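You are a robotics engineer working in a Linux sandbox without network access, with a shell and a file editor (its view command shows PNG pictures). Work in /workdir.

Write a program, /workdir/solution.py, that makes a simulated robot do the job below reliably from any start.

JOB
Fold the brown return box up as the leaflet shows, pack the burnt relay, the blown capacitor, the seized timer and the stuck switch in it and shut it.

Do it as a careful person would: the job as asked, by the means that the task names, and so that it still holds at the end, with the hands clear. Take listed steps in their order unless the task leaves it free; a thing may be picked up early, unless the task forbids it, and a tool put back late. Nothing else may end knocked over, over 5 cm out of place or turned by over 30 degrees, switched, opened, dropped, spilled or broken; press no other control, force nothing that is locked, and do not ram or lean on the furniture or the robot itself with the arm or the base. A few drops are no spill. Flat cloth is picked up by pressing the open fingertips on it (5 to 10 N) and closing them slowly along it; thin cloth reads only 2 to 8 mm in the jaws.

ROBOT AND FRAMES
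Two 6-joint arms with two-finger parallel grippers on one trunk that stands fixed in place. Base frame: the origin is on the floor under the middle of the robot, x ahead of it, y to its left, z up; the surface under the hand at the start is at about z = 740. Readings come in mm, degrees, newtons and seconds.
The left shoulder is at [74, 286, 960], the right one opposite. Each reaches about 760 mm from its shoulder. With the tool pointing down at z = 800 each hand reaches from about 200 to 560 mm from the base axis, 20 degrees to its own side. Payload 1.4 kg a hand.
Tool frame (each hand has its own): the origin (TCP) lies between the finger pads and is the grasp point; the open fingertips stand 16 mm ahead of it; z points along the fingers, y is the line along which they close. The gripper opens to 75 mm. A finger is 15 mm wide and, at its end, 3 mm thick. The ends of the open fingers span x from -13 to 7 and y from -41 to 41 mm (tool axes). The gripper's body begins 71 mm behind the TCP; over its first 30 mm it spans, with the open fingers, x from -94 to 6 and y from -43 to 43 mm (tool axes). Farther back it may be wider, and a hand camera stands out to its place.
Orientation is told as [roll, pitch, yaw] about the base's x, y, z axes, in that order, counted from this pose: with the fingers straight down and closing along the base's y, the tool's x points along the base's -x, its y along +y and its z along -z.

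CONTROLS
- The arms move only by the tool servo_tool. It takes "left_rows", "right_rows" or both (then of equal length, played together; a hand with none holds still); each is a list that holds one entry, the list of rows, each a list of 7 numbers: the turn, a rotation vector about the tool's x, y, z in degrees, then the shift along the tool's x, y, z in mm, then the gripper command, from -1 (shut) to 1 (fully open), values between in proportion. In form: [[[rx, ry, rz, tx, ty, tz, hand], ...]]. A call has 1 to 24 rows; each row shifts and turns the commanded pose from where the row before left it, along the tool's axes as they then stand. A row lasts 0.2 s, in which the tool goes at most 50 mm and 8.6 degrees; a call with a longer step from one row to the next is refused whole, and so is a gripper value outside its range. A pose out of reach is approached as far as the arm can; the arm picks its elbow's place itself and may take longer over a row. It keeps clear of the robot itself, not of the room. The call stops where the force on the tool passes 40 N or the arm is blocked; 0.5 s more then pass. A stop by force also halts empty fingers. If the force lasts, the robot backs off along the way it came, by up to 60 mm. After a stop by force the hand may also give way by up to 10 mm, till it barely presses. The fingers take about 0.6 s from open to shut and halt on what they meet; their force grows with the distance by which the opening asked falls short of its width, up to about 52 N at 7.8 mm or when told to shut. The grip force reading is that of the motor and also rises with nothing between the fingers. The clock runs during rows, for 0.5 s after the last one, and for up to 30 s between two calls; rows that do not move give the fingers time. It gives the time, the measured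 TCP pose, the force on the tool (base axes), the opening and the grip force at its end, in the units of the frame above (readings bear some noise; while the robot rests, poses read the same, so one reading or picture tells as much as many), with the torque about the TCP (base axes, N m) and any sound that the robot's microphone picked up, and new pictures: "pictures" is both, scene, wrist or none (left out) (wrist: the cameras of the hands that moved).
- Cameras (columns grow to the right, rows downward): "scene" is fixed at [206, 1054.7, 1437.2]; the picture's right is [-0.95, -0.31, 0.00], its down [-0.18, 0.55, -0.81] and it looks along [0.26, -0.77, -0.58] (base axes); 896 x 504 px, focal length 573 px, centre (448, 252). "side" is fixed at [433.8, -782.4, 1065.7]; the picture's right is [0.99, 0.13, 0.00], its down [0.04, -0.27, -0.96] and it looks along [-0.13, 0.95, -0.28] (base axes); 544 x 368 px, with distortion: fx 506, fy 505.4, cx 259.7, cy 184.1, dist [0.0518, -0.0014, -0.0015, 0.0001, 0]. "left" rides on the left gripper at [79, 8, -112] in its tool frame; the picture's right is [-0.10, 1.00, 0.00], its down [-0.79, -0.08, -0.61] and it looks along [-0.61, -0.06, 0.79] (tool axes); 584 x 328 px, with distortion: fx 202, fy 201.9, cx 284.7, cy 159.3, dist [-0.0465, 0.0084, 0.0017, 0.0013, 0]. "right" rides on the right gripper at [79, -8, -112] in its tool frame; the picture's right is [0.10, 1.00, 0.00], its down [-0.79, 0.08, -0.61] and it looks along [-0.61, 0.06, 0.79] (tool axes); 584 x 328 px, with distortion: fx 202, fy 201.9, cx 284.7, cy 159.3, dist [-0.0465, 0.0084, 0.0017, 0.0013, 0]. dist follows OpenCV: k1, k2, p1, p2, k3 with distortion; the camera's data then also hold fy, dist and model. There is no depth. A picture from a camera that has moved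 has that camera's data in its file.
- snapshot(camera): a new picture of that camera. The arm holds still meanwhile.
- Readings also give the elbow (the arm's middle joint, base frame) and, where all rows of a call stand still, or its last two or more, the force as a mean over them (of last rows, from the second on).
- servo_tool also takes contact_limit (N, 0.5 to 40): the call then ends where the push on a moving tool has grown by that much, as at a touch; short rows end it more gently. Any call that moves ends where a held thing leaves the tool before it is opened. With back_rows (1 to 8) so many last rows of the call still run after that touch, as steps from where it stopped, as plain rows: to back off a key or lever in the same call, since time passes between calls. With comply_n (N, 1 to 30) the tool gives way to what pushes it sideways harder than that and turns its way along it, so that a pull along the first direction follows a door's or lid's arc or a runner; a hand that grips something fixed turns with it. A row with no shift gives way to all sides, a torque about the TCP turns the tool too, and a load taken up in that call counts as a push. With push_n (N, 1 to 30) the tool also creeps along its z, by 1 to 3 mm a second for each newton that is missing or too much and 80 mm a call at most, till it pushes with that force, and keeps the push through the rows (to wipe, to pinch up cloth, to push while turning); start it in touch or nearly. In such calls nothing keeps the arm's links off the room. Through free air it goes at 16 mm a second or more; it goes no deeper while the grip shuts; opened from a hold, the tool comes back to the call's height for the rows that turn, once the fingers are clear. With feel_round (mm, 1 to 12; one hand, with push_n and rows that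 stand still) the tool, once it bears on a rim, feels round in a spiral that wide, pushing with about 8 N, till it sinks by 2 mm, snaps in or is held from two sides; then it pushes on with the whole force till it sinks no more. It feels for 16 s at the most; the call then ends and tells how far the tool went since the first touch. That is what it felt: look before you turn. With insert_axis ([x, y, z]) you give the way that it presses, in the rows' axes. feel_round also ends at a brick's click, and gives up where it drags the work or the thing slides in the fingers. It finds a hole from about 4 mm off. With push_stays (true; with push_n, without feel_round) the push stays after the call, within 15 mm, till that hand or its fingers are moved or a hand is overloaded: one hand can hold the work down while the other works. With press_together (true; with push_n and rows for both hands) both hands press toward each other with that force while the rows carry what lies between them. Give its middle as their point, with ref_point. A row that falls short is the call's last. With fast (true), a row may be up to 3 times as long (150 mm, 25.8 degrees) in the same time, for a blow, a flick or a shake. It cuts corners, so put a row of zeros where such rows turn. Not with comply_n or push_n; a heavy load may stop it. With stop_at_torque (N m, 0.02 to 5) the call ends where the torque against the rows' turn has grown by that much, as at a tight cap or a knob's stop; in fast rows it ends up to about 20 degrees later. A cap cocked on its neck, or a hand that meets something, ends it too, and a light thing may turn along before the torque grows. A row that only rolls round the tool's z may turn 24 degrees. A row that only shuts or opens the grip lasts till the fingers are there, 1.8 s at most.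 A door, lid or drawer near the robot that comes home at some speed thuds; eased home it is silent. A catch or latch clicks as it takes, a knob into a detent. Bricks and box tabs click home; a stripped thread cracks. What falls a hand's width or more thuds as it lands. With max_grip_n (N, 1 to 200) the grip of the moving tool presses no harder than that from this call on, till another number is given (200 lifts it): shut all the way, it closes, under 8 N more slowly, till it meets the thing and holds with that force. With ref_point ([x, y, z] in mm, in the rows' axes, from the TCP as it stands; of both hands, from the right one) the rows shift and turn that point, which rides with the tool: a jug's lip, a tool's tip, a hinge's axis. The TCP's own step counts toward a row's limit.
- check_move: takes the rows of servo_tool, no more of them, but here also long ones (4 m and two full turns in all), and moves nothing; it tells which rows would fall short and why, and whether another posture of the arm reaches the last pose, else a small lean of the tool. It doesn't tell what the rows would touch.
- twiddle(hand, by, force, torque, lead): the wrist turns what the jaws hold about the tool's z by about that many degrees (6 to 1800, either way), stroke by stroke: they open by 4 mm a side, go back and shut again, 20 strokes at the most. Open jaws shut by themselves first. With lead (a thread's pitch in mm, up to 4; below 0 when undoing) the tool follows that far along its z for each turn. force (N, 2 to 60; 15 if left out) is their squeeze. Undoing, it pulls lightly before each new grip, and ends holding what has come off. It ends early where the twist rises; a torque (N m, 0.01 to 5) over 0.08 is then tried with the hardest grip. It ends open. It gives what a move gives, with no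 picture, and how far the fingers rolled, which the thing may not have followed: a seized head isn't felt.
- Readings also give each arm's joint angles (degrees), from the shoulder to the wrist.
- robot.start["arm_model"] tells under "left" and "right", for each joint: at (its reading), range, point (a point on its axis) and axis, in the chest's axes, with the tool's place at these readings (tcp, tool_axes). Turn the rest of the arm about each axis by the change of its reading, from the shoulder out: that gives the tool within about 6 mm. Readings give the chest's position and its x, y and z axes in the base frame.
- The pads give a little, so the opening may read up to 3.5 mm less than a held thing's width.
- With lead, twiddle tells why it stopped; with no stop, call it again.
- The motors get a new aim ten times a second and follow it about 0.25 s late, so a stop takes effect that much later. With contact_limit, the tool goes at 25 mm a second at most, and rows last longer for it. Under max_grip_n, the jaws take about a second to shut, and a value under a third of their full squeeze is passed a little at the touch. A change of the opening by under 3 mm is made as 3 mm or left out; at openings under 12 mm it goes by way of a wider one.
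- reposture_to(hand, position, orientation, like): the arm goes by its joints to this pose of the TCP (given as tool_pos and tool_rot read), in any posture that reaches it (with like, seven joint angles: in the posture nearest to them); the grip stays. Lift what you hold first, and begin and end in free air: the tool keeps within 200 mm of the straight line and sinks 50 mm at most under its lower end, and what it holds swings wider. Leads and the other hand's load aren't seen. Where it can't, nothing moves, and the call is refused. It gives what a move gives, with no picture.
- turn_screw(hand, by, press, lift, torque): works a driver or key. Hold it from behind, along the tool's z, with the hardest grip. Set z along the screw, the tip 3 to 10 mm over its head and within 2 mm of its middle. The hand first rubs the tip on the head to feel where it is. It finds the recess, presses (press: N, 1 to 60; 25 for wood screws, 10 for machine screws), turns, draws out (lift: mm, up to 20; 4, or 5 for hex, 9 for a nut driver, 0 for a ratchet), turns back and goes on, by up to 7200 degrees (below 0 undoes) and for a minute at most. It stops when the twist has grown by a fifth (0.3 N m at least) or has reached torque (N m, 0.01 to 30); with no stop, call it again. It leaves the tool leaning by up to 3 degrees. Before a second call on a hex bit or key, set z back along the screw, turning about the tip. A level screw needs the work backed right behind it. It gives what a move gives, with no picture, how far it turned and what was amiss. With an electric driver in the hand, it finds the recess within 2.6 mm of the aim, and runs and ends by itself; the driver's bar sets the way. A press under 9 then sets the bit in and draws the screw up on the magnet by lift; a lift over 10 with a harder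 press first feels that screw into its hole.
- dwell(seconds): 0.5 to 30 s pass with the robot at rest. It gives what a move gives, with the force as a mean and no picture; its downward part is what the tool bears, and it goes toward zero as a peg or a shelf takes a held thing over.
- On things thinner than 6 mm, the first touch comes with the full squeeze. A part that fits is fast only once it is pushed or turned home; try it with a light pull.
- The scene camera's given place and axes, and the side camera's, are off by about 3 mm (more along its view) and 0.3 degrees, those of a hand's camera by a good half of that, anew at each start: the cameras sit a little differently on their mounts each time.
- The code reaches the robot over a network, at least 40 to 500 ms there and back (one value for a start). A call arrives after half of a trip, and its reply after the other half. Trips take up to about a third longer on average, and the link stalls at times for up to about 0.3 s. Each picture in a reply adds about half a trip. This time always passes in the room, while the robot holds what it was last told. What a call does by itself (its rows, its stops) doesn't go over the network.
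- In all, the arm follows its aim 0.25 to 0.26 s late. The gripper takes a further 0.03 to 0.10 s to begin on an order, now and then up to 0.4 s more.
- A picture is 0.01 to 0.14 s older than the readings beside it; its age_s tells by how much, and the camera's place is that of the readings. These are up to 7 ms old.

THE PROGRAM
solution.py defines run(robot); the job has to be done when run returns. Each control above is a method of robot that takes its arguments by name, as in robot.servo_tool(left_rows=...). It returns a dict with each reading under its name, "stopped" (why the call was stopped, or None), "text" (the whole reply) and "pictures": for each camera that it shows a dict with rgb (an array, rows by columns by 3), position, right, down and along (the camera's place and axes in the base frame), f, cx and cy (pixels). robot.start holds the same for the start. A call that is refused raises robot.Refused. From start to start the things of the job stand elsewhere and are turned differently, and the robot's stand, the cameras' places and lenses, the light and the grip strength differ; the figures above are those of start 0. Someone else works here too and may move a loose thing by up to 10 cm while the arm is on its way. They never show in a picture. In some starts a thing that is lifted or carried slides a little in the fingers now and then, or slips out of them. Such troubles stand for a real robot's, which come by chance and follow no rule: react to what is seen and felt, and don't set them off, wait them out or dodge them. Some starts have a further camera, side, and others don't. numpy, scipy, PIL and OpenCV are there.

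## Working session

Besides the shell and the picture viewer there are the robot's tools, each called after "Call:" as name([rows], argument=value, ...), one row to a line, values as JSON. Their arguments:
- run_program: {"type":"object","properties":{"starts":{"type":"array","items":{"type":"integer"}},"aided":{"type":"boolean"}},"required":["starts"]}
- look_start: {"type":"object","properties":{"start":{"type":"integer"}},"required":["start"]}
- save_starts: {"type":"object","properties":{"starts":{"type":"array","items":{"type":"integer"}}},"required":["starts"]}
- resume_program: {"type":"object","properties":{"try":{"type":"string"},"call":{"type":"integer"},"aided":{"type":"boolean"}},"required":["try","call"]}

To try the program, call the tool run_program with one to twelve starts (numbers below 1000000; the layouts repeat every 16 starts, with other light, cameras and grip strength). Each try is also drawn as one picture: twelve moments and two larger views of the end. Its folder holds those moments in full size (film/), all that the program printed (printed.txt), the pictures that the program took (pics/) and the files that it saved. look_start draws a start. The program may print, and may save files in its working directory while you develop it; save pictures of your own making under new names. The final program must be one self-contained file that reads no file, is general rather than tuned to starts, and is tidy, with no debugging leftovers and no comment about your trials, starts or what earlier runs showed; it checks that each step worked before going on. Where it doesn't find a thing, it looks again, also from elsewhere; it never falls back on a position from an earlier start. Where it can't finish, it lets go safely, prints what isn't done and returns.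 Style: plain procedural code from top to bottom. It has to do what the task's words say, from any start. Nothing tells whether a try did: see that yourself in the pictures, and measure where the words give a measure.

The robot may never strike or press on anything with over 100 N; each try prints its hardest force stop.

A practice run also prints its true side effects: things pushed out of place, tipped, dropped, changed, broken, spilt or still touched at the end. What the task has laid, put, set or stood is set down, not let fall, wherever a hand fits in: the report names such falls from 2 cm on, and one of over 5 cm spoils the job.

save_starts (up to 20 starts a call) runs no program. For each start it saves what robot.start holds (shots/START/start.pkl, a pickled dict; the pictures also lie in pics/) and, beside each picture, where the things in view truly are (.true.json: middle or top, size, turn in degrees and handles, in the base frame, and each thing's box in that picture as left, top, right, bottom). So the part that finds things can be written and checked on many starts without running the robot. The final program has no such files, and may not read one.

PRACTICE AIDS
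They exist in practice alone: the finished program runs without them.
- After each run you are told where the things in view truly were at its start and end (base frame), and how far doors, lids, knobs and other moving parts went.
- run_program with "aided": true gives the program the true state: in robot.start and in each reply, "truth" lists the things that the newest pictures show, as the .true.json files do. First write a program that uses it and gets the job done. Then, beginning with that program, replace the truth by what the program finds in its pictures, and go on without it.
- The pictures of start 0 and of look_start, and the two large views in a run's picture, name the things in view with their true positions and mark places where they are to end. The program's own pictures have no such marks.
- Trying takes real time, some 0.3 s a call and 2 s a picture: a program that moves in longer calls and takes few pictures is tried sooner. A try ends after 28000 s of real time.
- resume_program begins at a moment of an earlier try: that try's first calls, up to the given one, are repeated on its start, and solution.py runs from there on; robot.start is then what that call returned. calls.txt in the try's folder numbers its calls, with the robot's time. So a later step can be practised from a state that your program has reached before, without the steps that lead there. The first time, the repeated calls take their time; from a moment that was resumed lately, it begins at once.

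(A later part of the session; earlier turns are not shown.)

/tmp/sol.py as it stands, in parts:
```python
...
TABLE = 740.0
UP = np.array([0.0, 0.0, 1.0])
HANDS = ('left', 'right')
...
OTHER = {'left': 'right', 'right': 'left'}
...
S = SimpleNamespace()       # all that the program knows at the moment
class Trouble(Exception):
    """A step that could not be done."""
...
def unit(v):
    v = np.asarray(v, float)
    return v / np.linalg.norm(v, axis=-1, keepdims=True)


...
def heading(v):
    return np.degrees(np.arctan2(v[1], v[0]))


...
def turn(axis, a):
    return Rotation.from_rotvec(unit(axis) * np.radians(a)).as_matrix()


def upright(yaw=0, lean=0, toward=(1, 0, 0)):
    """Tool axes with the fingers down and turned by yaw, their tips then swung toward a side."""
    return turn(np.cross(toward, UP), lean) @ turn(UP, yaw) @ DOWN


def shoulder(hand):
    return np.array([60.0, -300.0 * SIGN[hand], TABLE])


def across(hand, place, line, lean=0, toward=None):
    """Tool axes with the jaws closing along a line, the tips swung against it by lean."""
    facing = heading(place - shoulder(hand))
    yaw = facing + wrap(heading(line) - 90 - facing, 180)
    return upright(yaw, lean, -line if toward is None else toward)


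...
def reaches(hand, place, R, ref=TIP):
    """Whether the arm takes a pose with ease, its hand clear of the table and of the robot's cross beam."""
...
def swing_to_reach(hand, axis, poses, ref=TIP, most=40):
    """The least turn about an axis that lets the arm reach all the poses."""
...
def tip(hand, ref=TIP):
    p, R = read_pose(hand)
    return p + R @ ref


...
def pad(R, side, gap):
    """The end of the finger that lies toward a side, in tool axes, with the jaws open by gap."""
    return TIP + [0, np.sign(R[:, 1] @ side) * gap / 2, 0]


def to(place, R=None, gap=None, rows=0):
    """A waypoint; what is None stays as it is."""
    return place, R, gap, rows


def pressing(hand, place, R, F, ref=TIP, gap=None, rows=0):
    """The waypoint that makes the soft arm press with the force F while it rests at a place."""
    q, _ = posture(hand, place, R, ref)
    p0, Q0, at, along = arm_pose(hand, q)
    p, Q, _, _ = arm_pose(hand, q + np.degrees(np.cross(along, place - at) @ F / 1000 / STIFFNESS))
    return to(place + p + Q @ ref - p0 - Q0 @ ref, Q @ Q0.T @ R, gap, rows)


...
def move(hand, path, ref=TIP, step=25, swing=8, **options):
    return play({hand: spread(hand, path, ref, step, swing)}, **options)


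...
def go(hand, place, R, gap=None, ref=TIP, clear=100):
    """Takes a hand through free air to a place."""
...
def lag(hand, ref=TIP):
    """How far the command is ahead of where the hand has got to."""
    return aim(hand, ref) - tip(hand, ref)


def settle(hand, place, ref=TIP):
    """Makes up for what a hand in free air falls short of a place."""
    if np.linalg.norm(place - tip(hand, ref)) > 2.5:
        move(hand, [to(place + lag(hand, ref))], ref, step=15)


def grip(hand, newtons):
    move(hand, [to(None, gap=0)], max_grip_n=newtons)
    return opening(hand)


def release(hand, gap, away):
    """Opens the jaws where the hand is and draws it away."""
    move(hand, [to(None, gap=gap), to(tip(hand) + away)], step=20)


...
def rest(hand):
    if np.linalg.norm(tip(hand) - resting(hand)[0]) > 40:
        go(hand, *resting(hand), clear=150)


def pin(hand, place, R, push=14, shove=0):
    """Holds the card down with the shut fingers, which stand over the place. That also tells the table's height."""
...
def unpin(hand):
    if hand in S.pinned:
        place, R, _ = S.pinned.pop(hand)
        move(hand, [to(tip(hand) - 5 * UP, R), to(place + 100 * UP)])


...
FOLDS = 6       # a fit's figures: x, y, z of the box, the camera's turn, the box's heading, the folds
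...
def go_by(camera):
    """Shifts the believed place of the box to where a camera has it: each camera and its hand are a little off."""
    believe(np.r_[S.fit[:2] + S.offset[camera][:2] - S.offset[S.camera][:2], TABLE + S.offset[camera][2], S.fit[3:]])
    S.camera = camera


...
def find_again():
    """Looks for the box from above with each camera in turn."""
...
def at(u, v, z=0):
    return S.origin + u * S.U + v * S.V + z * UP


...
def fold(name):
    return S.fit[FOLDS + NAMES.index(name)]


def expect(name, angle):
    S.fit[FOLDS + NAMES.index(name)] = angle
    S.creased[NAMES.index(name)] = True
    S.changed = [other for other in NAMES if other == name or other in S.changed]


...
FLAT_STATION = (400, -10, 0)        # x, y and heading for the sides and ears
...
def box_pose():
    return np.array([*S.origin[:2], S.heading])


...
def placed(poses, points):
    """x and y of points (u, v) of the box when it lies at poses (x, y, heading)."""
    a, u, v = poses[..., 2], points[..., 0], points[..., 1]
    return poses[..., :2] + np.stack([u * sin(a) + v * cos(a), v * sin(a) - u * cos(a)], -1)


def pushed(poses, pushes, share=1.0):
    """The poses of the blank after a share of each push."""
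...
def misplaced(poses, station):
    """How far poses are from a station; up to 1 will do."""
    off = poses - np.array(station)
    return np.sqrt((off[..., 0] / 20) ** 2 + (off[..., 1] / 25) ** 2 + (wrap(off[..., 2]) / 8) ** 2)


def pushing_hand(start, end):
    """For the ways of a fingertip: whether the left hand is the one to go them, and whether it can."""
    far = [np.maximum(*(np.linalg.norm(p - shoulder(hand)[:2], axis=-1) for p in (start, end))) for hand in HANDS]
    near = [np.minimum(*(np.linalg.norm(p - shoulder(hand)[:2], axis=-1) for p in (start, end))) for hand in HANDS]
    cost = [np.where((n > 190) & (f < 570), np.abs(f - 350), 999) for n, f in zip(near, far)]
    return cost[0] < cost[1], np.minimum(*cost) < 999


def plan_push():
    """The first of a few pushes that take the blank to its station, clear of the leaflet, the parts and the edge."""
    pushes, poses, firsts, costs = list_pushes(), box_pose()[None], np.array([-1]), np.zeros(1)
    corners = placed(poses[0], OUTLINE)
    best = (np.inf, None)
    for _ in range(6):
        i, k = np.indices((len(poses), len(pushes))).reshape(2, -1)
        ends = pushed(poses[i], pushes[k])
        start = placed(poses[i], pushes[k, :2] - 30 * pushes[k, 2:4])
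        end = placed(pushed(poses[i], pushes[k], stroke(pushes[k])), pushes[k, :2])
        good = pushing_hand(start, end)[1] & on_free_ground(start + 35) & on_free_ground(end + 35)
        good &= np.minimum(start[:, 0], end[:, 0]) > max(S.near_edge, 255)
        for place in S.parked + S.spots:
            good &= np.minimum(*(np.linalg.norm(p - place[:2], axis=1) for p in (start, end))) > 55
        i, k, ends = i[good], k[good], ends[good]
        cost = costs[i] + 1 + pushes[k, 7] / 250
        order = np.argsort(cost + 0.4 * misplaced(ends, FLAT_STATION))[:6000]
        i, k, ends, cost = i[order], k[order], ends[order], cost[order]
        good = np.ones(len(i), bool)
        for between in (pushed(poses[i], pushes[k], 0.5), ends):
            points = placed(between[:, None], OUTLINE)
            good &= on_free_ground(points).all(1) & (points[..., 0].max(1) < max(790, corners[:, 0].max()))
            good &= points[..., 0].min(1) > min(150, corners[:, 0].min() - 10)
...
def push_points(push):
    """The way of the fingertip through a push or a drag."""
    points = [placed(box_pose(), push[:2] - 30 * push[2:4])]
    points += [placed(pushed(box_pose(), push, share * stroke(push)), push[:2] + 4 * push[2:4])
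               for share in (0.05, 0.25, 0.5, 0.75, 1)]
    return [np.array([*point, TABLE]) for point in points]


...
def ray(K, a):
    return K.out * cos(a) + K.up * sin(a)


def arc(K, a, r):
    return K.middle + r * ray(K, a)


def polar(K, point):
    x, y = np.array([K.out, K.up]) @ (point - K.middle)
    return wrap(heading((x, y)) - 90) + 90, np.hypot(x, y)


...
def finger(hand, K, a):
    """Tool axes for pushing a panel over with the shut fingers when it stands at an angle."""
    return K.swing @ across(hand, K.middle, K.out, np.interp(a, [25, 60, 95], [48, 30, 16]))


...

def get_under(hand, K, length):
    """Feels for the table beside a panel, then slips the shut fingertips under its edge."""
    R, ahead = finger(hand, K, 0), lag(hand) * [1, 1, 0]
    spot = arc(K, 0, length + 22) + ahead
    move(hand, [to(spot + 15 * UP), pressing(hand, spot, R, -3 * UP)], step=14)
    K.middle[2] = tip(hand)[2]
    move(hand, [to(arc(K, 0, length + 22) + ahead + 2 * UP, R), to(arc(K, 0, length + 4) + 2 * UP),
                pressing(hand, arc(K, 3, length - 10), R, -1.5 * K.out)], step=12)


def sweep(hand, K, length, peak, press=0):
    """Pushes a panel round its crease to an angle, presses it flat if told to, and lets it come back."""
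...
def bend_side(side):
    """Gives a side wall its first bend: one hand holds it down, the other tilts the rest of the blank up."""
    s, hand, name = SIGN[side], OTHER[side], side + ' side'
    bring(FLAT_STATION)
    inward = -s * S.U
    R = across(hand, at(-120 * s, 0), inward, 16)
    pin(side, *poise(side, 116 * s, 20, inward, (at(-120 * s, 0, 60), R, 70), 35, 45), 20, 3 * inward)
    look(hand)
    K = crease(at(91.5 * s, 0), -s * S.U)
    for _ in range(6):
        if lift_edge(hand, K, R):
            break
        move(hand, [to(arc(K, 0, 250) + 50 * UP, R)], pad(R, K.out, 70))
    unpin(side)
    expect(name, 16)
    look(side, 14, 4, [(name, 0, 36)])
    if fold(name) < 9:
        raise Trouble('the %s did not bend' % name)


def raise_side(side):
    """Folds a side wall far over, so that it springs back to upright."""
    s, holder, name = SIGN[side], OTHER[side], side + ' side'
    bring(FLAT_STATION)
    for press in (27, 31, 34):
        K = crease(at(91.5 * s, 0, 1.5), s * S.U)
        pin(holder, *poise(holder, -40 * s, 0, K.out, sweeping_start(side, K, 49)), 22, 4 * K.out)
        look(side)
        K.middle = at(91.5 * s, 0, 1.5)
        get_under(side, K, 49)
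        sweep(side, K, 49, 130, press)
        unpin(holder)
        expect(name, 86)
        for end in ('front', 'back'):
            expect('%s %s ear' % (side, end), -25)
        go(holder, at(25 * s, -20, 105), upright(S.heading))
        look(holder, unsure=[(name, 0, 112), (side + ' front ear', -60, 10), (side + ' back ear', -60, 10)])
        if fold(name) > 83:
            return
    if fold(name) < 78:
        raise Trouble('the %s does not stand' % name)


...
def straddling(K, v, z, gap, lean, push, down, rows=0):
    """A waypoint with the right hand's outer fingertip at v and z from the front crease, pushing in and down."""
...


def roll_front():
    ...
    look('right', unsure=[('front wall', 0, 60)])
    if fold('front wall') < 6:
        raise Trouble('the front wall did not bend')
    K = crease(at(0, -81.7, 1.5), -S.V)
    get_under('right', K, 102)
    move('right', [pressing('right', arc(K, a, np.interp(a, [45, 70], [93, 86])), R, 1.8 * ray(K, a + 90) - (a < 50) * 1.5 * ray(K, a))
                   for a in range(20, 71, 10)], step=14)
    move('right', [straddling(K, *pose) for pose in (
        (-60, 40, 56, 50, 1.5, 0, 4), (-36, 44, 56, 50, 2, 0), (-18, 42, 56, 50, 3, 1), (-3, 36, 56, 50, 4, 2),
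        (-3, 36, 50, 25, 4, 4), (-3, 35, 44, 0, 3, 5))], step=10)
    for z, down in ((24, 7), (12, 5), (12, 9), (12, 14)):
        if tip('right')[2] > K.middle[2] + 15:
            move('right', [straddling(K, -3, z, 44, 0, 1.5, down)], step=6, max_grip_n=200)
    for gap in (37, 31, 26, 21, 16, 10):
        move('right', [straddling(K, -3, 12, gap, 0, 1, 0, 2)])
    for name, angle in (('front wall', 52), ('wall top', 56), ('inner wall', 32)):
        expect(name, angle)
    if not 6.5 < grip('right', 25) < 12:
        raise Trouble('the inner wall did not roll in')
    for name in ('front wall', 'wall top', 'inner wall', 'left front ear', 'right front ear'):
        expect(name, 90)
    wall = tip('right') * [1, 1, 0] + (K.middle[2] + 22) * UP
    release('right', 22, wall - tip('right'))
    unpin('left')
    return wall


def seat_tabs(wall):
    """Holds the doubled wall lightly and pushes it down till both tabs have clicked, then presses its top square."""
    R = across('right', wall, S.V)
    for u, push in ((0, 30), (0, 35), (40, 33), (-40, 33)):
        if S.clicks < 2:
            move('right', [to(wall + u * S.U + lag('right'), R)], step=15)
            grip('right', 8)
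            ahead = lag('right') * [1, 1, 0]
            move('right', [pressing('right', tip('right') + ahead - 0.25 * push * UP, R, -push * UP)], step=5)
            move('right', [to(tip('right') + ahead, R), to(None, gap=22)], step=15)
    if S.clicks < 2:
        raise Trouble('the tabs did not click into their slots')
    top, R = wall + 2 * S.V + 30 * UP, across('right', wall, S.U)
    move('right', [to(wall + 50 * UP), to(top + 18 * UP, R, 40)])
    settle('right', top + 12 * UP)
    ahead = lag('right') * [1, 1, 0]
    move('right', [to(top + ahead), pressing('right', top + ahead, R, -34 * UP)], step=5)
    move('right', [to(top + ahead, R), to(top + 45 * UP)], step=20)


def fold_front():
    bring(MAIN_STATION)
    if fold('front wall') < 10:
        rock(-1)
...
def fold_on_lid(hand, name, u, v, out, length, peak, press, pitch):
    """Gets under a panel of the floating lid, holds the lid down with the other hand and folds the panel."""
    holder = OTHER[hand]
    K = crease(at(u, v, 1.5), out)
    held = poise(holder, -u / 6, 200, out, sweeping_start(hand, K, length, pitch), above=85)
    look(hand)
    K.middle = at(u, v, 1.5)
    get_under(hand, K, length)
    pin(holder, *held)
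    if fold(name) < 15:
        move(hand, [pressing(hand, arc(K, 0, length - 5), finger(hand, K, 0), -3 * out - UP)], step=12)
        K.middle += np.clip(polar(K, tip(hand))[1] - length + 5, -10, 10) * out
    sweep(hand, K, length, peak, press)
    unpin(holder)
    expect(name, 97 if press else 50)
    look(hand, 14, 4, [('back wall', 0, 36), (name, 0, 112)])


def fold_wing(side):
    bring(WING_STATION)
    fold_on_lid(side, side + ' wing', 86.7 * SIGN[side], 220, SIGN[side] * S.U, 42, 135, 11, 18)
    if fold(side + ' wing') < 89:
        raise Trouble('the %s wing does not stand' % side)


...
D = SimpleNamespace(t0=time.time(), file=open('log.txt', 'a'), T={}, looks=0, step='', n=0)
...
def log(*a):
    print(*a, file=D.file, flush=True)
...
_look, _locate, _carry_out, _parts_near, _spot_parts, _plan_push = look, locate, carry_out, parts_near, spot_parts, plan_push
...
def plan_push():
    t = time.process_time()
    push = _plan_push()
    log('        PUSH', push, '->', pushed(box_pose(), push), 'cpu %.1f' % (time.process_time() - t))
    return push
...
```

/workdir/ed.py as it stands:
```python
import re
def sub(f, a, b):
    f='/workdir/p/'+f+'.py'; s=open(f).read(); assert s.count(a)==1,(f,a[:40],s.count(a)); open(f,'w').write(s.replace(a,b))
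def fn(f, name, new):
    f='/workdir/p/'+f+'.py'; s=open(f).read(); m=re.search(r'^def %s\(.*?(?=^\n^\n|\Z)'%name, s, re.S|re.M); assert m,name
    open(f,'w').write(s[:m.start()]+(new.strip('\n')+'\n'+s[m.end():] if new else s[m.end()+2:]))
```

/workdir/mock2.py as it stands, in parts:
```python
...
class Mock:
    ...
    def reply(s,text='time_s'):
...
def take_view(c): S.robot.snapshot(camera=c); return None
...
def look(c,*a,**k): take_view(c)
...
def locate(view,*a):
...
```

```bash
cd /workdir; grep -E "PUSH|LOCATE|scene TRUE|####" runs/056_start140/log.txt | head -90 | sed -E 's/ +/ /g; s/err.*//; s/cpu.*//' | cut -c1-130 | grep -v LOCATE | paste - - | cut -c1-200
```

```text
15 run>clear_table scene TRUE box(482,32,741,-72 t0)	 PUSH [-140. -105. 1. 0. 51.8 -20.9 19.7 130. ] -> [409.8 9.5 -52.2] 
22 clear_table>push_blank scene TRUE box(410,5,742,-54 t0)	 PUSH [128. 200. -1. 0. -38.9 15.7 12.2 80. ] -> [440.8 13. -41.1] 
29 clear_table>push_blank scene TRUE box(423,17,742,-47 t0)	 PUSH [128. 240. -1. 0. -52.1 21. 19.8 130. ] -> [452.7 28.3 -26.8] 
35 clear_table>push_blank scene TRUE box(425,19,742,-46 t0)	 PUSH [128. 240. -1. 0. -32.1 12.9 12.2 80. ] -> [441.4 25.9 -33. ] 
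41 clear_table>push_blank scene TRUE box(425,19,742,-46 t0)	 PUSH [128. 200. -1. 0. -80.6 0. 18.2 130. ] -> [455.1 68.2 -27. ] 
47 clear_table>push_blank scene TRUE box(432,35,742,-41 t0)	 PUSH [-140. 0. 1. 0. 52.4 -21.2 10.7 80. ] -> [372.6 -5.1 -29.5] 
54 clear_table>push_blank scene TRUE box(389,-12,742,-31 t0)	 PUSH [128. 200. -1. 0. -80.6 0. 18.2 130. ] -> [412.6 46.6 -11.8] 
61 clear_table>push_blank scene TRUE box(406,21,742,-16 t0)	 PUSH [128. 200. -1. 0. -21.9 8.8 6.8 45. ] -> [413.2 31.8 -8.5] 
67 clear_table>push_blank scene TRUE box(406,21,742,-16 t0)	 PUSH [128. 200. -1. 0. -21.9 8.8 6.8 45. ] -> [413.2 31.7 -8.5] 
73 clear_table>push_blank scene TRUE box(406,21,742,-16 t0)	 PUSH [128. 200. -1. 0. -21.9 8.8 6.8 45. ] -> [413.2 31.8 -8.5] 
79 clear_table>push_blank scene TRUE box(406,21,742,-16 t0)	 PUSH [128. 200. -1. 0. -21.9 8.8 6.8 45. ] -> [413.2 31.7 -8.5] 
85 clear_table>push_blank scene TRUE box(406,21,742,-16 t0)	 PUSH [128. 200. -1. 0. -21.9 8.8 6.8 45. ] -> [413.2 31.8 -8.5] 
91 clear_table>push_blank scene TRUE box(406,21,742,-16 t0)	 PUSH [128. 200. -1. 0. -21.9 8.8 6.8 45. ] -> [413.2 31.8 -8.5] 
97 clear_table>push_blank scene TRUE box(406,21,742,-16 t0)	 PUSH [128. 200. -1. 0. -21.9 8.8 6.8 45. ] -> [413.2 31.8 -8.5] 
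103 clear_table>push_blank scene TRUE box(406,21,742,-16 t0)	 PUSH [128. 200. -1. 0. -21.9 8.8 6.8 45. ] -> [413.2 31.9 -8.5] 
109 clear_table>push_blank scene TRUE box(406,21,742,-16 t0)	 PUSH [128. 200. -1. 0. -21.9 8.8 6.8 45. ] -> [413.2 31.8 -8.5] 
115 clear_table>push_blank scene TRUE box(406,21,742,-16 t0)	 PUSH [128. 200. -1. 0. -21.9 8.8 6.8 45. ] -> [413.2 31.9 -8.5] 
121 clear_table>push_blank scene TRUE box(406,21,742,-16 t0)	 PUSH [128. 200. -1. 0. -21.9 8.8 6.8 45. ] -> [413.2 31.9 -8.5] 
127 clear_table>push_blank scene TRUE box(406,21,742,-16 t0)	 PUSH [128. 200. -1. 0. -21.9 8.8 6.8 45. ] -> [413.2 31.9 -8.5] 
133 clear_table>push_blank scene TRUE box(406,21,742,-16 t0)	 PUSH [128. 200. -1. 0. -21.9 8.8 6.8 45. ] -> [413.2 31.9 -8.5] 
139 clear_table>push_blank scene TRUE box(406,21,742,-16 t0)	 PUSH [128. 200. -1. 0. -21.9 8.8 6.8 45. ] -> [413.2 31.9 -8.5] 
145 clear_table>push_blank scene TRUE box(406,21,742,-16 t0)	 PUSH [128. 200. -1. 0. -21.9 8.8 6.8 45. ] -> [413.2 31.9 -8.5] 
151 clear_table>push_blank scene TRUE box(406,21,742,-16 t0)	 PUSH [128. 200. -1. 0. -21.9 8.8 6.8 45. ] -> [413.2 31.9 -8.5] 
157 clear_table>push_blank scene TRUE box(406,21,742,-16 t0)	 PUSH [128. 200. -1. 0. -21.9 8.8 6.8 45. ] -> [413.2 31.9 -8.5] 
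163 clear_table>push_blank scene TRUE box(406,21,742,-16 t0)	##### Trouble when trying to clear the table: the blank would not go into place.
165 run>find_again scene TRUE box(406,21,742,-16 t0)	197 run>clear_table scene TRUE box(406,21,742,-16 t0)
 PUSH [-140. 0. 1. 0. 29.5 -11.9 6. 45. ] -> [388.2 -19.3 -9.4] 	204 clear_table>push_blank scene TRUE box(395,-17,742,-10 t0)
 PUSH [128. 200. -1. 0. -21.9 8.8 6.8 45. ] -> [408.7 -1.3 -2.7] 	211 clear_table>push_blank scene TRUE box(395,-17,742,-10 t0)
 PUSH [128. 200. -1. 0. -21.9 8.8 6.8 45. ] -> [402.9 -6.2 -2.6] 	217 clear_table>push_blank scene TRUE box(395,-17,742,-10 t0)
 PUSH [128. 200. -1. 0. -21.9 8.8 6.8 45. ] -> [402.8 -6.2 -2.6] 	
```

```bash
cd /workdir; sed -i "s/^L=open/head=''; ch={}\nL=open/" lg; ./lg 056_start140 29 41 | cut -c1-150;  ./lg 056_start140 54 73 | cut -c1-150; for s in 130 131 140; do echo; ./lg 056_start$s | grep -A22 "== 2 bend" | grep -E "lift_edge|pin|===" | cut -c1-100| head -13; done
```

```text
29 s:  box(423,17,742,-47) | LOCATE scene True  box(425,10,741,-47) 
PUSH [128.  240.   -1.    0.  -52.1  21.   19.8 130. ] -> [452.7  28.3 -26.8]
31 r:  box(423,17,742,-47) |   box(419,15,740,-46) 0.95
32 push_blank R(157,241,0) e(-2,-1,12) F(1,-1,8)
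33 push_blank R(119,240,-3) e(123,-38,6) F(17,-7,18)
34 push_blank R(131,235,84) e(2,-3,-3) F(1,0,0)
35 s:  box(425,19,742,-46) | LOCATE scene True  box(427,12,740,-45) 
PUSH [128.  240.   -1.    0.  -32.1  12.9  12.2  80. ] -> [441.4  25.9 -33. ]
37 r:  box(425,19,742,-46) |   box(421,17,740,-45) 0.92
38 push_blank R(157,241,0) e(-1,-1,12) F(3,-3,6)
39 push_blank R(138,238,-2) e(96,-34,4) F(14,-6,14)
40 push_blank R(147,231,82) e(0,-3,-6) F(0,-1,-2)
41 s:  box(425,19,742,-46) | LOCATE scene True  box(427,12,740,-45) 
PUSH [128.  200.   -1.    0.  -80.6   0.   18.2 130. ] -> [455.1  68.2 -27. ]
54 s:  box(389,-12,742,-31) | LOCATE scene True  box(391,-18,740,-30) 
PUSH [128.  200.   -1.    0.  -80.6   0.   18.2 130. ] -> [412.6  46.6 -11.8]
57 r:  box(389,-12,742,-31) |   box(386,-13,740,-30) 0.94
58 push_blank R(155,202,0) e(-1,1,12) F(1,0,6)
59 push_blank R(45,209,1) e(58,0,11) F(11,-2,12)
60 push_blank R(55,206,85) e(0,-2,-6) F(-2,1,-1)
61 s:  box(406,21,742,-16) | LOCATE scene True  box(408,13,741,-15) 
PUSH [128.  200.   -1.    0.  -21.9   8.8   6.8  45. ] -> [413.2  31.8  -8.5]
63 r:  box(406,21,742,-16) |   box(404,17,741,-15) 0.96
64 push_blank R(157,202,3) e(-3,1,15) F(1,-2,6)
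65 push_blank R(132,201,2) e(58,-15,9) F(8,-3,12)
66 push_blank R(138,195,86) e(-3,-2,-6) F(0,-1,-1)
67 s:  box(406,21,742,-16) | LOCATE scene True  box(408,13,741,-15) 
PUSH [128.  200.   -1.    0.  -21.9   8.8   6.8  45. ] -> [413.2  31.7  -8.5]
69 r:  box(406,21,742,-16) |   box(404,17,741,-15) 0.95
70 push_blank R(160,202,3) e(-2,1,15) F(1,-3,6)
71 push_blank R(134,201,2) e(59,-15,9) F(8,-2,11)
72 push_blank R(142,193,86) e(-1,-3,-6) F(1,-1,-2)
73 s:  box(406,21,742,-16) | LOCATE scene True  box(408,13,741,-15) 
PUSH [128.  200.   -1.    0.  -21.9   8.8   6.8  45. ] -> [413.2  31.8  -8.5]

===== 2 bend the left side after call 63
66 pin L(-120,19,0) e(29,25,51) F(-3,-2,21)
68 lift_edge R(123,-2,9) e(-3,3,8) F(0,0,7) o70
69 lift_edge R(105,-1,11) e(25,-1,2) F(5,1,5) o70
70 lift_edge R(84,0,95) e(38,-6,-1) F(9,-4,1) o70
71 lift_edge R(-31,0,160) e(-2,2,1) F(-4,3,0) o70
72 lift_edge R(107,5,124) e(-3,4,5) F(-2,3,1) o70
74 lift_edge R(124,-3,10) e(-4,4,9) F(0,3,5) o70
75 lift_edge R(104,-2,10) e(24,-2,2) F(8,-2,5) o70
76 lift_edge R(81,-1,97) e(36,-7,1) F(8,-4,1) o70
77 lift_edge R(6,2,175) e(36,4,16) F(2,2,5) o70
78 lift_edge R(131,1,114) e(-2,1,0) F(-1,1,-1) o70
===== 3 bend the right side after call 80

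===== 2 bend the left side after call 61
64 pin L(-115,20,2) e(26,23,61) F(-2,2,22)
66 lift_edge R(124,-3,9) e(1,3,8) F(2,0,5) o70
67 lift_edge R(104,-1,11) e(25,-6,-1) F(7,-3,6) o71
68 lift_edge R(44,7,100) e(1,-1,2) F(2,-4,0) o70
69 lift_edge R(110,0,118) e(1,0,-1) F(0,1,-1) o70
71 lift_edge R(126,-3,10) e(-1,3,8) F(0,2,5) o70
72 lift_edge R(104,0,11) e(25,-5,-1) F(5,1,3) o71
73 lift_edge R(84,0,97) e(41,-8,-1) F(7,-1,0) o71
74 lift_edge R(-15,-2,161) e(13,3,2) F(3,-1,0) o70
75 lift_edge R(122,-4,104) e(-11,-4,-11) F(-1,2,0) o70
===== 3 bend the right side after call 77
80 pin R(117,21,-1) e(-46,22,49) F(5,-1,23)

===== 2 bend the left side after call 223
226 pin L(-116,17,-1) e(25,23,55) F(-2,0,19)
228 lift_edge R(124,-2,7) e(-2,5,6) F(1,-3,5) o70
229 lift_edge R(102,0,9) e(23,-3,1) F(6,-2,4) o70
230 lift_edge R(81,-4,90) e(38,-10,-5) F(6,-1,1) o70
231 lift_edge R(-33,-3,155) e(-3,0,0) F(6,-4,0) o70
232 lift_edge R(105,4,115) e(-3,4,-2) F(1,-1,-1) o70
234 lift_edge R(125,-2,7) e(-4,3,8) F(0,-2,7) o69
235 lift_edge R(101,-1,9) e(22,-4,0) F(5,-4,5) o70
236 lift_edge R(79,-4,90) e(37,-11,-4) F(9,-3,1) o70
237 lift_edge R(10,-4,167) e(40,0,13) F(11,-5,1) o70
238 lift_edge R(128,2,108) e(-3,2,-4) F(-1,5,-1) o70
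===== 3 bend the right side after call 240
```

```bash
cd /workdir; f(){ ./lg $1 $2 $3 | grep -E "^[0-9]+ (roll_front R|seat_tabs|grip|settle)|click" | sed -E 's/ (L|R)(B|F)e=-?[0-9]+//g; s/ BW=[0-9]+//; s/box\(.* (t[0-9]+)\)/\1/' | cut -c1-120; }; f 055 292 319; echo; f 056_start140 392 422; ./lg 056_start131 88 156 brief | cut -c1-150; ./lg 056_start131 92 112 | grep sweep
```

```text
295 roll_front R(-1,-111,83) e(0,-6,-3) F(3,-4,-1) IW=4 WT=6 FW=68 RS=85 LS=87 LID=-2 t0
296 roll_front R(2,-57,37) e(1,-7,10) F(-2,-3,6) o44 IW=31 WT=82 FW=91 RS=89 LS=89 LID=-2 t0
297 roll_front R(2,-58,24) e(3,0,12) F(-1,0,4) o44 IW=29 WT=98 FW=91 RS=90 LS=90 LID=-2 t0
298 roll_front R(2,-57,13) e(2,-1,10) F(1,-1,4) o44 IW=35 FW=91 WT=98 RS=90 LS=90 LID=-2 t0
299 roll_front R(1,-63,13) e(0,-2,3) F(-1,0,0) o36 IW=49 FW=88 WT=97 RS=90 LS=90 LID=-2 t0
301 roll_front R(2,-66,13) e(1,-2,2) F(2,0,2) o31 IW=54 FW=89 WT=97 RS=90 LS=90 t0
302 roll_front R(1,-69,13) e(0,-3,3) F(0,0,0) o26 IW=61 FW=89 WT=97 RS=90 LS=90 t0
304 roll_front R(2,-70,13) e(1,-1,2) F(2,0,2) o23 IW=67 FW=89 WT=93 RS=90 LS=90 t0
305 roll_front R(1,-71,13) e(0,0,3) F(0,-1,3) o18 IW=85 FW=89 WT=81 RS=89 LS=90 t0
306 roll_front R(1,-76,13) e(0,-2,2) F(0,1,-1) o11 IW=109 FW=90 WT=70 RS=88 LS=90 t0
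308 grip R(1,-77,12) e(0,0,0) F(0,-1,0) o9
311 seat_tabs R(2,-77,22) e(-1,0,-2) F(0,0,-1) o22 IW=109 FW=90 WT=70 RS=88 LS=90 LID=-2 t0
312 grip R(3,-77,24) e(0,0,0) F(-1,0,-1) o9
313 seat_tabs R(4,-78,1) e(16,7,30) F(0,0,19) o9 FW=90 IW=99 WT=81 RS=89 LS=90 LID=-2 t0
!! ['heard: click, click']
314 seat_tabs R(5,-77,4) e(1,1,3) F(-1,0,2) o22 FW=90 IW=98 WT=81 RS=89 LS=90 LID=-2 t0
315 seat_tabs R(2,-75,68) e(1,0,-2) F(2,0,0) o40 WT=81 IW=98 FW=90 LS=90 RS=89 t0
316 settle R(1,-74,66) e(1,0,0) F(1,0,1) o40
317 seat_tabs R(-5,-74,44) e(46,-7,43) F(0,1,29) o40 WT=90 FW=90 IW=90 LS=90 RS=89 t0
318 seat_tabs R(1,-76,93) e(0,-1,-4) F(0,0,1) o40 WT=90 FW=89 IW=90 LS=90 RS=89 t0

398 roll_front R(0,-109,79) e(1,-5,-7) F(2,-3,0) IW=4 WT=6 FW=63 LS=87 RS=91 t0
399 roll_front R(1,-47,33) e(-1,2,6) F(-1,-2,4) o45 IW=15 WT=98 FW=91 LS=91 RS=92 t0
400 roll_front R(1,-49,19) e(2,8,7) F(0,0,6) o45 IW=32 WT=99 FW=91 LS=91 RS=92 t0
401 roll_front R(3,-51,5) e(3,6,2) F(-1,0,4) o44 IW=39 FW=88 WT=96 LS=91 RS=92 t0
402 roll_front R(2,-54,5) e(1,7,-6) F(0,0,0) o36 IW=65 FW=87 WT=82 LS=91 RS=92 t0
404 roll_front R(2,-57,5) e(1,7,-6) F(0,0,-1) o30 IW=72 FW=88 WT=83 RS=92 LS=91 t0
406 roll_front R(2,-59,4) e(1,7,-6) F(-1,-1,0) o26 IW=76 FW=88 WT=84 RS=92 LS=91 t0
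408 roll_front R(1,-63,5) e(0,6,-6) F(1,2,-6) o21 IW=84 FW=89 WT=82 RS=92 LS=91 t0
409 roll_front R(1,-65,5) e(0,7,-5) F(0,1,-3) o17 IW=96 FW=89 WT=74 RS=92 LS=91 t0
410 roll_front R(2,-68,6) e(1,7,-5) F(1,2,-3) o11 FW=90 IW=108 WT=70 RS=92 LS=91 t0
411 grip R(1,-69,5) e(0,6,-5) F(1,2,-4) o9
414 seat_tabs R(3,-70,24) e(-1,-3,0) F(-1,-1,0) o22 WT=70 IW=108 FW=90 RS=92 LS=91 t0
415 grip R(2,-69,25) e(-2,-2,1) F(0,0,0) o9
416 seat_tabs R(3,-70,-1) e(13,6,27) F(0,0,15) o10 FW=90 IW=100 WT=81 RS=92 LS=91 t0
!! ['heard: click, click']
417 seat_tabs R(3,-70,2) e(-2,-2,2) F(-1,0,1) o21 FW=90 IW=99 WT=80 RS=92 LS=91 t0
418 seat_tabs R(0,-69,70) e(-1,-2,0) F(2,0,0) o41 WT=80 IW=99 FW=90 LS=91 RS=92 t0
419 settle R(1,-67,66) e(-1,-2,2) F(-1,-1,1) o41
420 seat_tabs R(-4,-66,43) e(43,-9,42) F(-1,0,28) o41 WT=90 FW=90 IW=89 LS=91 RS=92 t0
421 seat_tabs R(-1,-68,95) e(-2,-1,-2) F(0,0,0) o41 WT=90 IW=89 FW=89 LS=91 RS=92 t0
88 r: RS=14 LS=20 box(430,17,741,-20) |  LS=14 RS=14 box(428,13,737,-17) 0.92
===== 4 raise the left side after call 88
95 s: LS=16 box(427,-21,741,-5) | LOCATE scene True LS=11 box(433,-40,740,-5) 
102 s:  box(389,5,741,-6) | LOCATE scene True  box(395,-12,740,-6) 
117 r: LS=81 LBe=-32 LFe=-32 box(389,17,741,-6) |  LS=79 LFe=-31 LBe=-33 box(394,11,739,-6) 0.93
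131 r: LS=89 LBe=-39 LFe=-39 box(390,28,741,-7) |  LS=87 LFe=-41 LBe=-40 box(395,23,738,-6) 0.90
===== 5 raise the right side after call 131
156 l: RS=86 RFe=-39 RBe=-39 box(404,-1,741,1) |  RS=85 RFe=-38 RBe=-38 box(399,-7,740,1) 0.91
===== 6 fold in the right front ear after call 156
109 sweep L(-120,2,28) e(-10,2,-11) F(-5,3,-3)
110 sweep L(-101,2,38) e(-18,2,-10) F(-4,-2,0)
111 sweep L(-86,2,38) e(-22,0,-7) F(-7,-3,0)
112 sweep L(-68,1,32) e(-22,2,-1) F(-5,-1,2)
```

```bash
cd /workdir; cat > /tmp/e3.py <<'E'
from ed import *
# ---- pushes
sub('d_parts', '''    cost = [np.where((n > 190) & (f < 570), np.abs(f - 350), 999) for n, f in zip(near, far)]
''','''    away = [np.maximum((unit(end - start) * unit(end - shoulder(hand)[:2])).sum(-1), 0) for hand in HANDS]
    cost = [np.where((n > 190) & (f < 570 - 110 * a ** 2), np.abs(f - 350), 999) for n, f, a in zip(near, far, away)]
''')
sub('d_parts', '''def plan_push():
    """The first of a few pushes that take the blank to its station, clear of the leaflet, the parts and the edge."""
''','''def plan_push(futile):
    """The first of a few pushes that take the blank to its station, clear of the leaflet, the parts and the edge."""
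''')
sub('d_parts', "        good &= np.minimum(start[:, 0], end[:, 0]) > max(S.near_edge, 255)\n", "        good &= np.minimum(start[:, 0], end[:, 0]) > max(S.near_edge, 255)\n        for point in futile:\n            good &= (firsts[i] >= 0) | (pushes[k, :2] != point).any(1)\n")
fn('d_parts','push_blank','''def sliding_axes(hand, point, onward):
    """Tool axes for a fingertip that slides over the table. It must not lean into its way, or it would jam."""
    out = unit(point - shoulder(hand))
    side = np.cross(UP, out)
    lean = np.interp(np.linalg.norm(point - shoulder(hand)), [400, 570], [0, 30]) * out
    for most in (18, 9, 0):
        tilt = lean - np.clip((lean @ onward + 4) * (side @ onward) / ((side @ onward) ** 2 + 0.05), -most, most) * side + 0.01 * out
        R = upright(heading(out), np.linalg.norm(tilt), tilt)
        if reaches(hand, point, R):
            break
    return swing_to_reach(hand, R[:, 1], [(point, R), (point + 60 * UP, R)]) @ R


def push_blank():
    """Takes the flat blank to its station, with a fingertip that slides on the table or presses on the card."""
    futile = []
    for _ in range(24):
        if misplaced(box_pose(), FLAT_STATION) < 1.15:
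            return
        push = plan_push(futile)
        points = push_points(push)
        onward = unit(points[-1] - points[0])
        hand = 'left' if pushing_hand(points[0][:2], points[-1][:2])[0] else 'right'
        axes = [sliding_axes(hand, point, onward) for point in points]
        rest(OTHER[hand])
        go(hand, points[0] + 70 * UP, axes[0], 0, clear=70)
        look(hand)
        before, points, ahead = box_pose(), push_points(push), lag(hand) * [1, 1, 0]
        move(hand, [to(points[0] + ahead + 18 * UP), to(points[0] + ahead - 9 * UP, rows=4)])
        depth = (tip(hand)[2] - TABLE) * UP
        path = [pressing(hand, point + depth, R, 2.5 * onward - 3 * UP) for point, R in zip(points, axes)]
        move(hand, path, step=14)
        short = np.clip((points[-1] - tip(hand)) @ onward, 0, 35)
        if short > 10:
            move(hand, [to(path[-1][0] + short * onward + 2 * UP)], step=14)
        move(hand, [to(tip(hand) - 4 * onward + 15 * UP, axes[-1]), to(tip(hand) - 10 * onward + 90 * UP)])
        S.fit[[0, 1, FOLDS]] = pushed(before, push)
        if not locate(take_view('scene'), 25, 130):
            find_again()
        go_by(hand)
        moved = np.linalg.norm(placed(box_pose(), push[:2]) - placed(before, push[:2]))
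        futile = futile + [push[:2]] if moved < 0.3 * push[7] else []
    raise Trouble('the blank would not go into place')''')
sub('z_debug', "def plan_push():", "def plan_push(*a):"); sub('z_debug', "push = _plan_push()", "push = _plan_push(*a)")
# ---- first bend
fn('e_fold','lift_edge','''def edge_axes(hand, K, lean, corner):
    """Tool axes for lifting the blank's far edge; with corner, that end of the fingertip is lowest and leads."""
    R, end = across(hand, arc(K, 0, 212), -K.out, lean), S.V * np.sign(corner)
    return turn(np.cross(UP, end), abs(corner)) @ turn(np.cross(K.out, end), abs(corner)) @ R if corner else R


def lift_edge(hand, K, R, push):
    """Lifts the flat blank by its edge, which clings to a finger's pad. Tells whether that held."""
    ref = pad(R, K.out, 70)
    spot = arc(K, 0, 247) + lag(hand) * [1, 1, 0]
    move(hand, [to(spot + 18 * UP, R), pressing(hand, spot, R, -4 * UP, ref)], ref, step=14)
    K.middle[2] = tip(hand, ref)[2]
    move(hand, [pressing(hand, arc(K, 0, 232), R, -n * K.out - 5 * UP, ref) for n in (3, push)], ref, step=10)
    r, path = polar(K, tip(hand, ref))[1], []
    for a in (0, 3, 6, 10, 16, 25, 35, 45, 56, 42, 28):
        Q = turn(K.axis, 0.7 * a) @ R
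        Q = swing_to_reach(hand, Q[:, 1], [(arc(K, a, r - 40), Q)], ref) @ Q
        path.append(pressing(hand, arc(K, a, r), Q, ray(K, a + 90) - push * ray(K, a), ref))
    for part in (path[:6], path[6:9]):
        move(hand, part, ref, step=20)
        if polar(K, tip(hand, ref))[1] < r - 4.5 * push:
            move(hand, [to(arc(K, 25, r + 30), R), to(arc(K, 0, 250) + 50 * UP)], ref)
            return False
    move(hand, path[9:] + [to(arc(K, 27, r + 22), R), to(arc(K, 22, r + 50))], ref)
    return True''')
sub('e_fold', '''    for _ in range(6):
        if lift_edge(hand, K, R):
            break
        move(hand, [to(arc(K, 0, 250) + 50 * UP, R)], pad(R, K.out, 70))
''','''    for lean, corner, push in ((5, 7, 6), (5, -7, 6), (16, 0, 6), (-3, 0, 8), (10, 7, 9), (10, -7, 9)):
        if lift_edge(hand, K, edge_axes(hand, K, lean, corner), push):
            break
''')
sub('e_fold', "R = across(hand, at(-120 * s, 0), inward, 16)", "R = across(hand, at(-120 * s, 0), inward, 5)")
# ---- sweeps
fn('e_fold','get_under','''def get_under(hand, K, length, depth=10):
    """Feels for the table beside a panel, then slips the shut fingertips under its edge."""
    R, ahead = finger(hand, K, 0), lag(hand) * [1, 1, 0]
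    spot = arc(K, 0, length + 22) + ahead
    move(hand, [to(spot + 15 * UP), pressing(hand, spot, R, -3 * UP)], step=14)
    K.middle[2] = tip(hand)[2]
    move(hand, [to(arc(K, 0, length + 22) + ahead + 2 * UP, R), to(arc(K, 0, length + 4) + 2 * UP),
                to(arc(K, 0, length - depth - 5) + 3 * UP)], step=12)''')
fn('e_fold','sweep','''def sweep(hand, K, length, peak, press, fresh):
    """Pushes a panel round its crease to an angle, presses it flat if told to, and lets it come back."""
    push, lever = 4 if fresh else 1.5, length - 13
    a, r = polar(K, tip(hand))
    for _ in range(10):
        b, before = min(a + 26, peak + 8), a
        inward = np.interp(a, [30, 50, 80], [1.5, 3, 0]) * (r > lever)
        move(hand, [pressing(hand, arc(K, b, r + np.clip(lever - r, -5, 8)), finger(hand, K, b),
                             push * ray(K, b + 85) - inward * ray(K, b))], step=20)
        a, r = polar(K, tip(hand))
        push = min(0.16 * np.linalg.norm(lag(hand)), 10)
        if a > peak - 8 or r > length + 8 or a > 100 and a < before + 3:
            break
    R = finger(hand, K, a)
    if a > 60 and r > length + 1:
        move(hand, [to(tip(hand) + 45 * UP, R)])
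        return
    if press and a > 95:
        a = 165
        move(hand, [pressing(hand, arc(K, b, lever), R, share * press * ray(K, b + 85))
                    for b, share in ((135, 0.4), (152, 0.65), (a, 1))], step=14)
    back = 0.42 * a
    move(hand, [to(arc(K, b, length - 10), R) for b in np.linspace(a, back, 5)]
         + [to(arc(K, back, length + 25)), to(arc(K, back, length + 25) + 40 * UP)], step=20)''')
sub('e_fold', "sweep(side, K, 49, 130, press)", "sweep(side, K, 49, 126, press, fold(name) < 40)")
sub('e_fold', '''    get_under(hand, K, length)
    pin(holder, *held)
    if fold(name) < 15:
        move(hand, [pressing(hand, arc(K, 0, length - 5), finger(hand, K, 0), -3 * out - UP)], step=12)
        K.middle += np.clip(polar(K, tip(hand))[1] - length + 5, -10, 10) * out
    sweep(hand, K, length, peak, press)
''','''    get_under(hand, K, length, 26)
    pin(holder, *held)
    sweep(hand, K, length, peak, press, fold(name) < 40)
''')
sub('e_fold', "42, 135, 11, 18)", "42, 122, 13, 18)")
sub('e_fold', "if fold(side + ' wing') < 89:", "if fold(side + ' wing') < 85:")
sub('e_fold', "expect(name, 97 if press else 50)", "expect(name, 93 if press else 50)")
# ---- front wall
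sub('e_fold', '''        (-60, 40, 56, 50, 1.5, 0, 4), (-36, 44, 56, 50, 2, 0), (-18, 42, 56, 50, 3, 1), (-3, 36, 56, 50, 4, 2),
        (-3, 36, 50, 25, 4, 4), (-3, 35, 44, 0, 3, 5))], step=10)
    for z, down in ((24, 7), (12, 5), (12, 9), (12, 14)):
        if tip('right')[2] > K.middle[2] + 15:
            move('right', [straddling(K, -3, z, 44, 0, 1.5, down)], step=6, max_grip_n=200)
    for gap in (37, 31, 26, 21, 16, 10):
        move('right', [straddling(K, -3, 12, gap, 0, 1, 0, 2)])
''','''        (-60, 40, 56, 50, 1.5, 0, 4), (-36, 44, 56, 50, 2, 0), (-18, 42, 56, 50, 3, 1), (-3, 36, 56, 50, 4, 2),
        (-3, 35, 46, 36, 4, 3))], step=10, max_grip_n=200)
    for pose in ((34, 34, 32, 4, 5, 3), (33, 28, 22, 4, 9, 3), (30, 28, 0, 3, 12)):
        move('right', [straddling(K, -3, *pose)], step=10)
    for z, down in ((16, 12), (12, 17), (12, 23)):
        if tip('right')[2] > K.middle[2] + 22:
            move('right', [straddling(K, -3, z, 28, 0, 2, down)], step=8)
    for gap in (22, 16, 10):
        move('right', [straddling(K, -3, 12, gap, 0, 1, 0, 2)])
''')
sub('e_fold', '''    for name in ('front wall', 'wall top', 'inner wall', 'left front ear', 'right front ear'):
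        expect(name, 90)
    wall = tip('right') * [1, 1, 0] + (K.middle[2] + 22) * UP
    release('right', 22, wall - tip('right'))
    unpin('left')
    return wall
''','''    wall = tip('right') * [1, 1, 0] + (K.middle[2] + 24) * UP
    release('right', 20, wall - tip('right'))
    return wall
''')
fn('e_fold','seat_tabs','''def seat_tabs(wall):
    """Holds the doubled wall lightly and pushes it down till both tabs have clicked, then presses its top square."""
    R = across('right', wall, S.V)
    for u, squeeze, push in ((0, 9, 30), (0, 14, 35), (40, 12, 33), (-40, 12, 33)):
        if S.clicks < 2:
            move('right', [to(wall + u * S.U + lag('right'), R)], step=15)
            grip('right', squeeze)
            ahead = lag('right') * [1, 1, 0]
            move('right', [pressing('right', tip('right') + ahead - 0.25 * push * UP, R, -push * UP)], step=5)
            move('right', [to(tip('right') + ahead, R), to(None, gap=20)], step=15)
    release('right', 22 if S.clicks > 1 else 60, 70 * UP)
    unpin('left')
    rest('left')
    if S.clicks < 2:
        raise Trouble('the tabs did not click into their slots')
    for name in ('front wall', 'wall top', 'inner wall', 'left front ear', 'right front ear', 'left side', 'right side'):
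        expect(name, 90)
    top, R = wall + 2 * S.V + 28 * UP, across('right', wall, S.U)
    move('right', [to(top + 18 * UP, R, 40)])
    settle('right', top + 12 * UP)
    ahead = lag('right') * [1, 1, 0]
    move('right', [to(top + ahead), pressing('right', top + ahead, R, -34 * UP)], step=5)
    move('right', [to(top + ahead, R), to(top + 45 * UP)], step=20)''')
E
python3 /tmp/e3.py
cat > x_lift.py <<'E'
_lift_edge = lift_edge
def lift_edge(hand, K, R, push):
    if hand == 'right' and not hasattr(D, 'lifted'):
        D.lifted, out = True, ''
        for v in ((16, 0, 6), (5, 7, 6), (5, -7, 6), (-5, 0, 6), (5, 0, 6), (16, 7, 6), (28, 0, 6), (5, 0, 10)):
            Q, n = edge_axes(hand, K, *v[:2]), v[2]
            ref = pad(Q, K.out, 70)
            spot = arc(K, 0, 247) + lag(hand) * [1, 1, 0]
            move(hand, [to(spot + 18 * UP, Q), pressing(hand, spot, Q, -4 * UP, ref)], ref, step=14)
            K.middle[2] = tip(hand, ref)[2]
            move(hand, [pressing(hand, arc(K, 0, 232), Q, -m * K.out - 5 * UP, ref) for m in (3, n)], ref, step=10)
            r = polar(K, tip(hand, ref))[1]
            move(hand, [pressing(hand, arc(K, a, r), turn(K.axis, 0.7 * a) @ Q, ray(K, a + 90) - n * ray(K, a), ref) for a in (0, 3, 6, 10)], ref, step=20)
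            held = 0
            while held < 4 and polar(K, tip(hand, ref))[1] > r - 2.5 * n:
                held += 1
                if held < 4:
                    move(hand, [to(None, rows=4)])
            out += '%s r%.0f:%d ' % (v, r, held)
            move(hand, [to(arc(K, 5, r + 25), Q)], ref)
        log('LIFTS', out)
    return _lift_edge(hand, K, R, push)
_carry = carry_out
def carry_out(*a):
    return S.reply['time_s'] < 1000 and _carry(*a)
E
python3 build.py out=/tmp/sol.py extra=x_lift.py;  for L in 8 1 5 12 15; do python3 mock2.py $L 2>&1 | cut -c1-220 | tail -8; done
```

```text
1957 lines
layout 8 [312.  97.  -4.] 4
Trouble when trying to bend the left side: the right hand cannot reach its work.
Trouble when trying to bend the left side: the right hand cannot reach its work.
Not done: bend the left side, bend the right side, raise the left side, raise the right side, fold in the righ
0:0/0s 1:0/97s 2:49/120s FAILED  real 3
time 229.59999999999988 calls 126 pics 16 pushes 1
drawn seized timer [ 698. -195.  740.]
drawn seized timer [ 591.7 -166.5  740. ]
drawn seized timer [ 591.7 -166.5  740. ]
Trouble when trying to bend the left side: the right hand cannot reach its work.
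Trouble when trying to bend the left side: the right hand cannot reach its work.
Not done: bend the left side, bend the right side, raise the left side, raise the right side, fold in the righ
0:0/0s 1:0/203s 2:102/119s FAILED  real 9
time 334.6000000000001 calls 179 pics 32 pushes 8
layout 5 [414. 271. 143.] 4
Trouble when trying to bend the left side: the right hand cannot reach its work.
Trouble when trying to bend the left side: the right hand cannot reach its work.
Not done: bend the left side, bend the right side, raise the left side, raise the right side, fold in the righ
0:0/0s 1:0/227s 2:112/120s FAILED  real 9
time 359.6000000000002 calls 189 pics 34 pushes 10
   MOCK 130 ['carry_out', 'bend_side', 'lift_edge', 'move', 'play'] right 4 (5, array([ 38.,  76.,  39.,  88., 117.,  44.]), array([404., -91., 773.]))
   MOCK 131 ['carry_out', 'bend_side', 'lift_edge', 'move', 'play'] right 4 (5, array([ 38.,  76.,  39.,  88., 117.,  44.]), array([404., -91., 773.]))
   MOCK 132 ['carry_out', 'bend_side', 'lift_edge', 'move', 'play'] right 4 (5, array([ 38.,  76.,  39.,  88., 117.,  44.]), array([404., -91., 773.]))
Trouble when trying to bend the left side: the right hand cannot reach its work.
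Trouble when trying to bend the left side: the right hand cannot reach its work.
Not done: bend the left side, bend the right side, raise the left side, raise the right side, fold in the righ
0:0/0s 1:0/162s 2:80/119s FAILED  real 5
time 293.4999999999998 calls 157 pics 25 pushes 5
drawn blown capacitor [693.  48. 740.]
drawn blown capacitor [597.7  -7.  740. ]
drawn blown capacitor [597.7  -7.  740. ]
Trouble when trying to bend the left side: the right hand cannot reach its work.
Trouble when trying to bend the left side: the right hand cannot reach its work.
Not done: bend the left side, bend the right side, raise the left side, raise the right side, fold in the righ
0:0/0s 1:0/142s 2:70/120s FAILED  real 5
time 274.39999999999975 calls 147 pics 22 pushes 3
```

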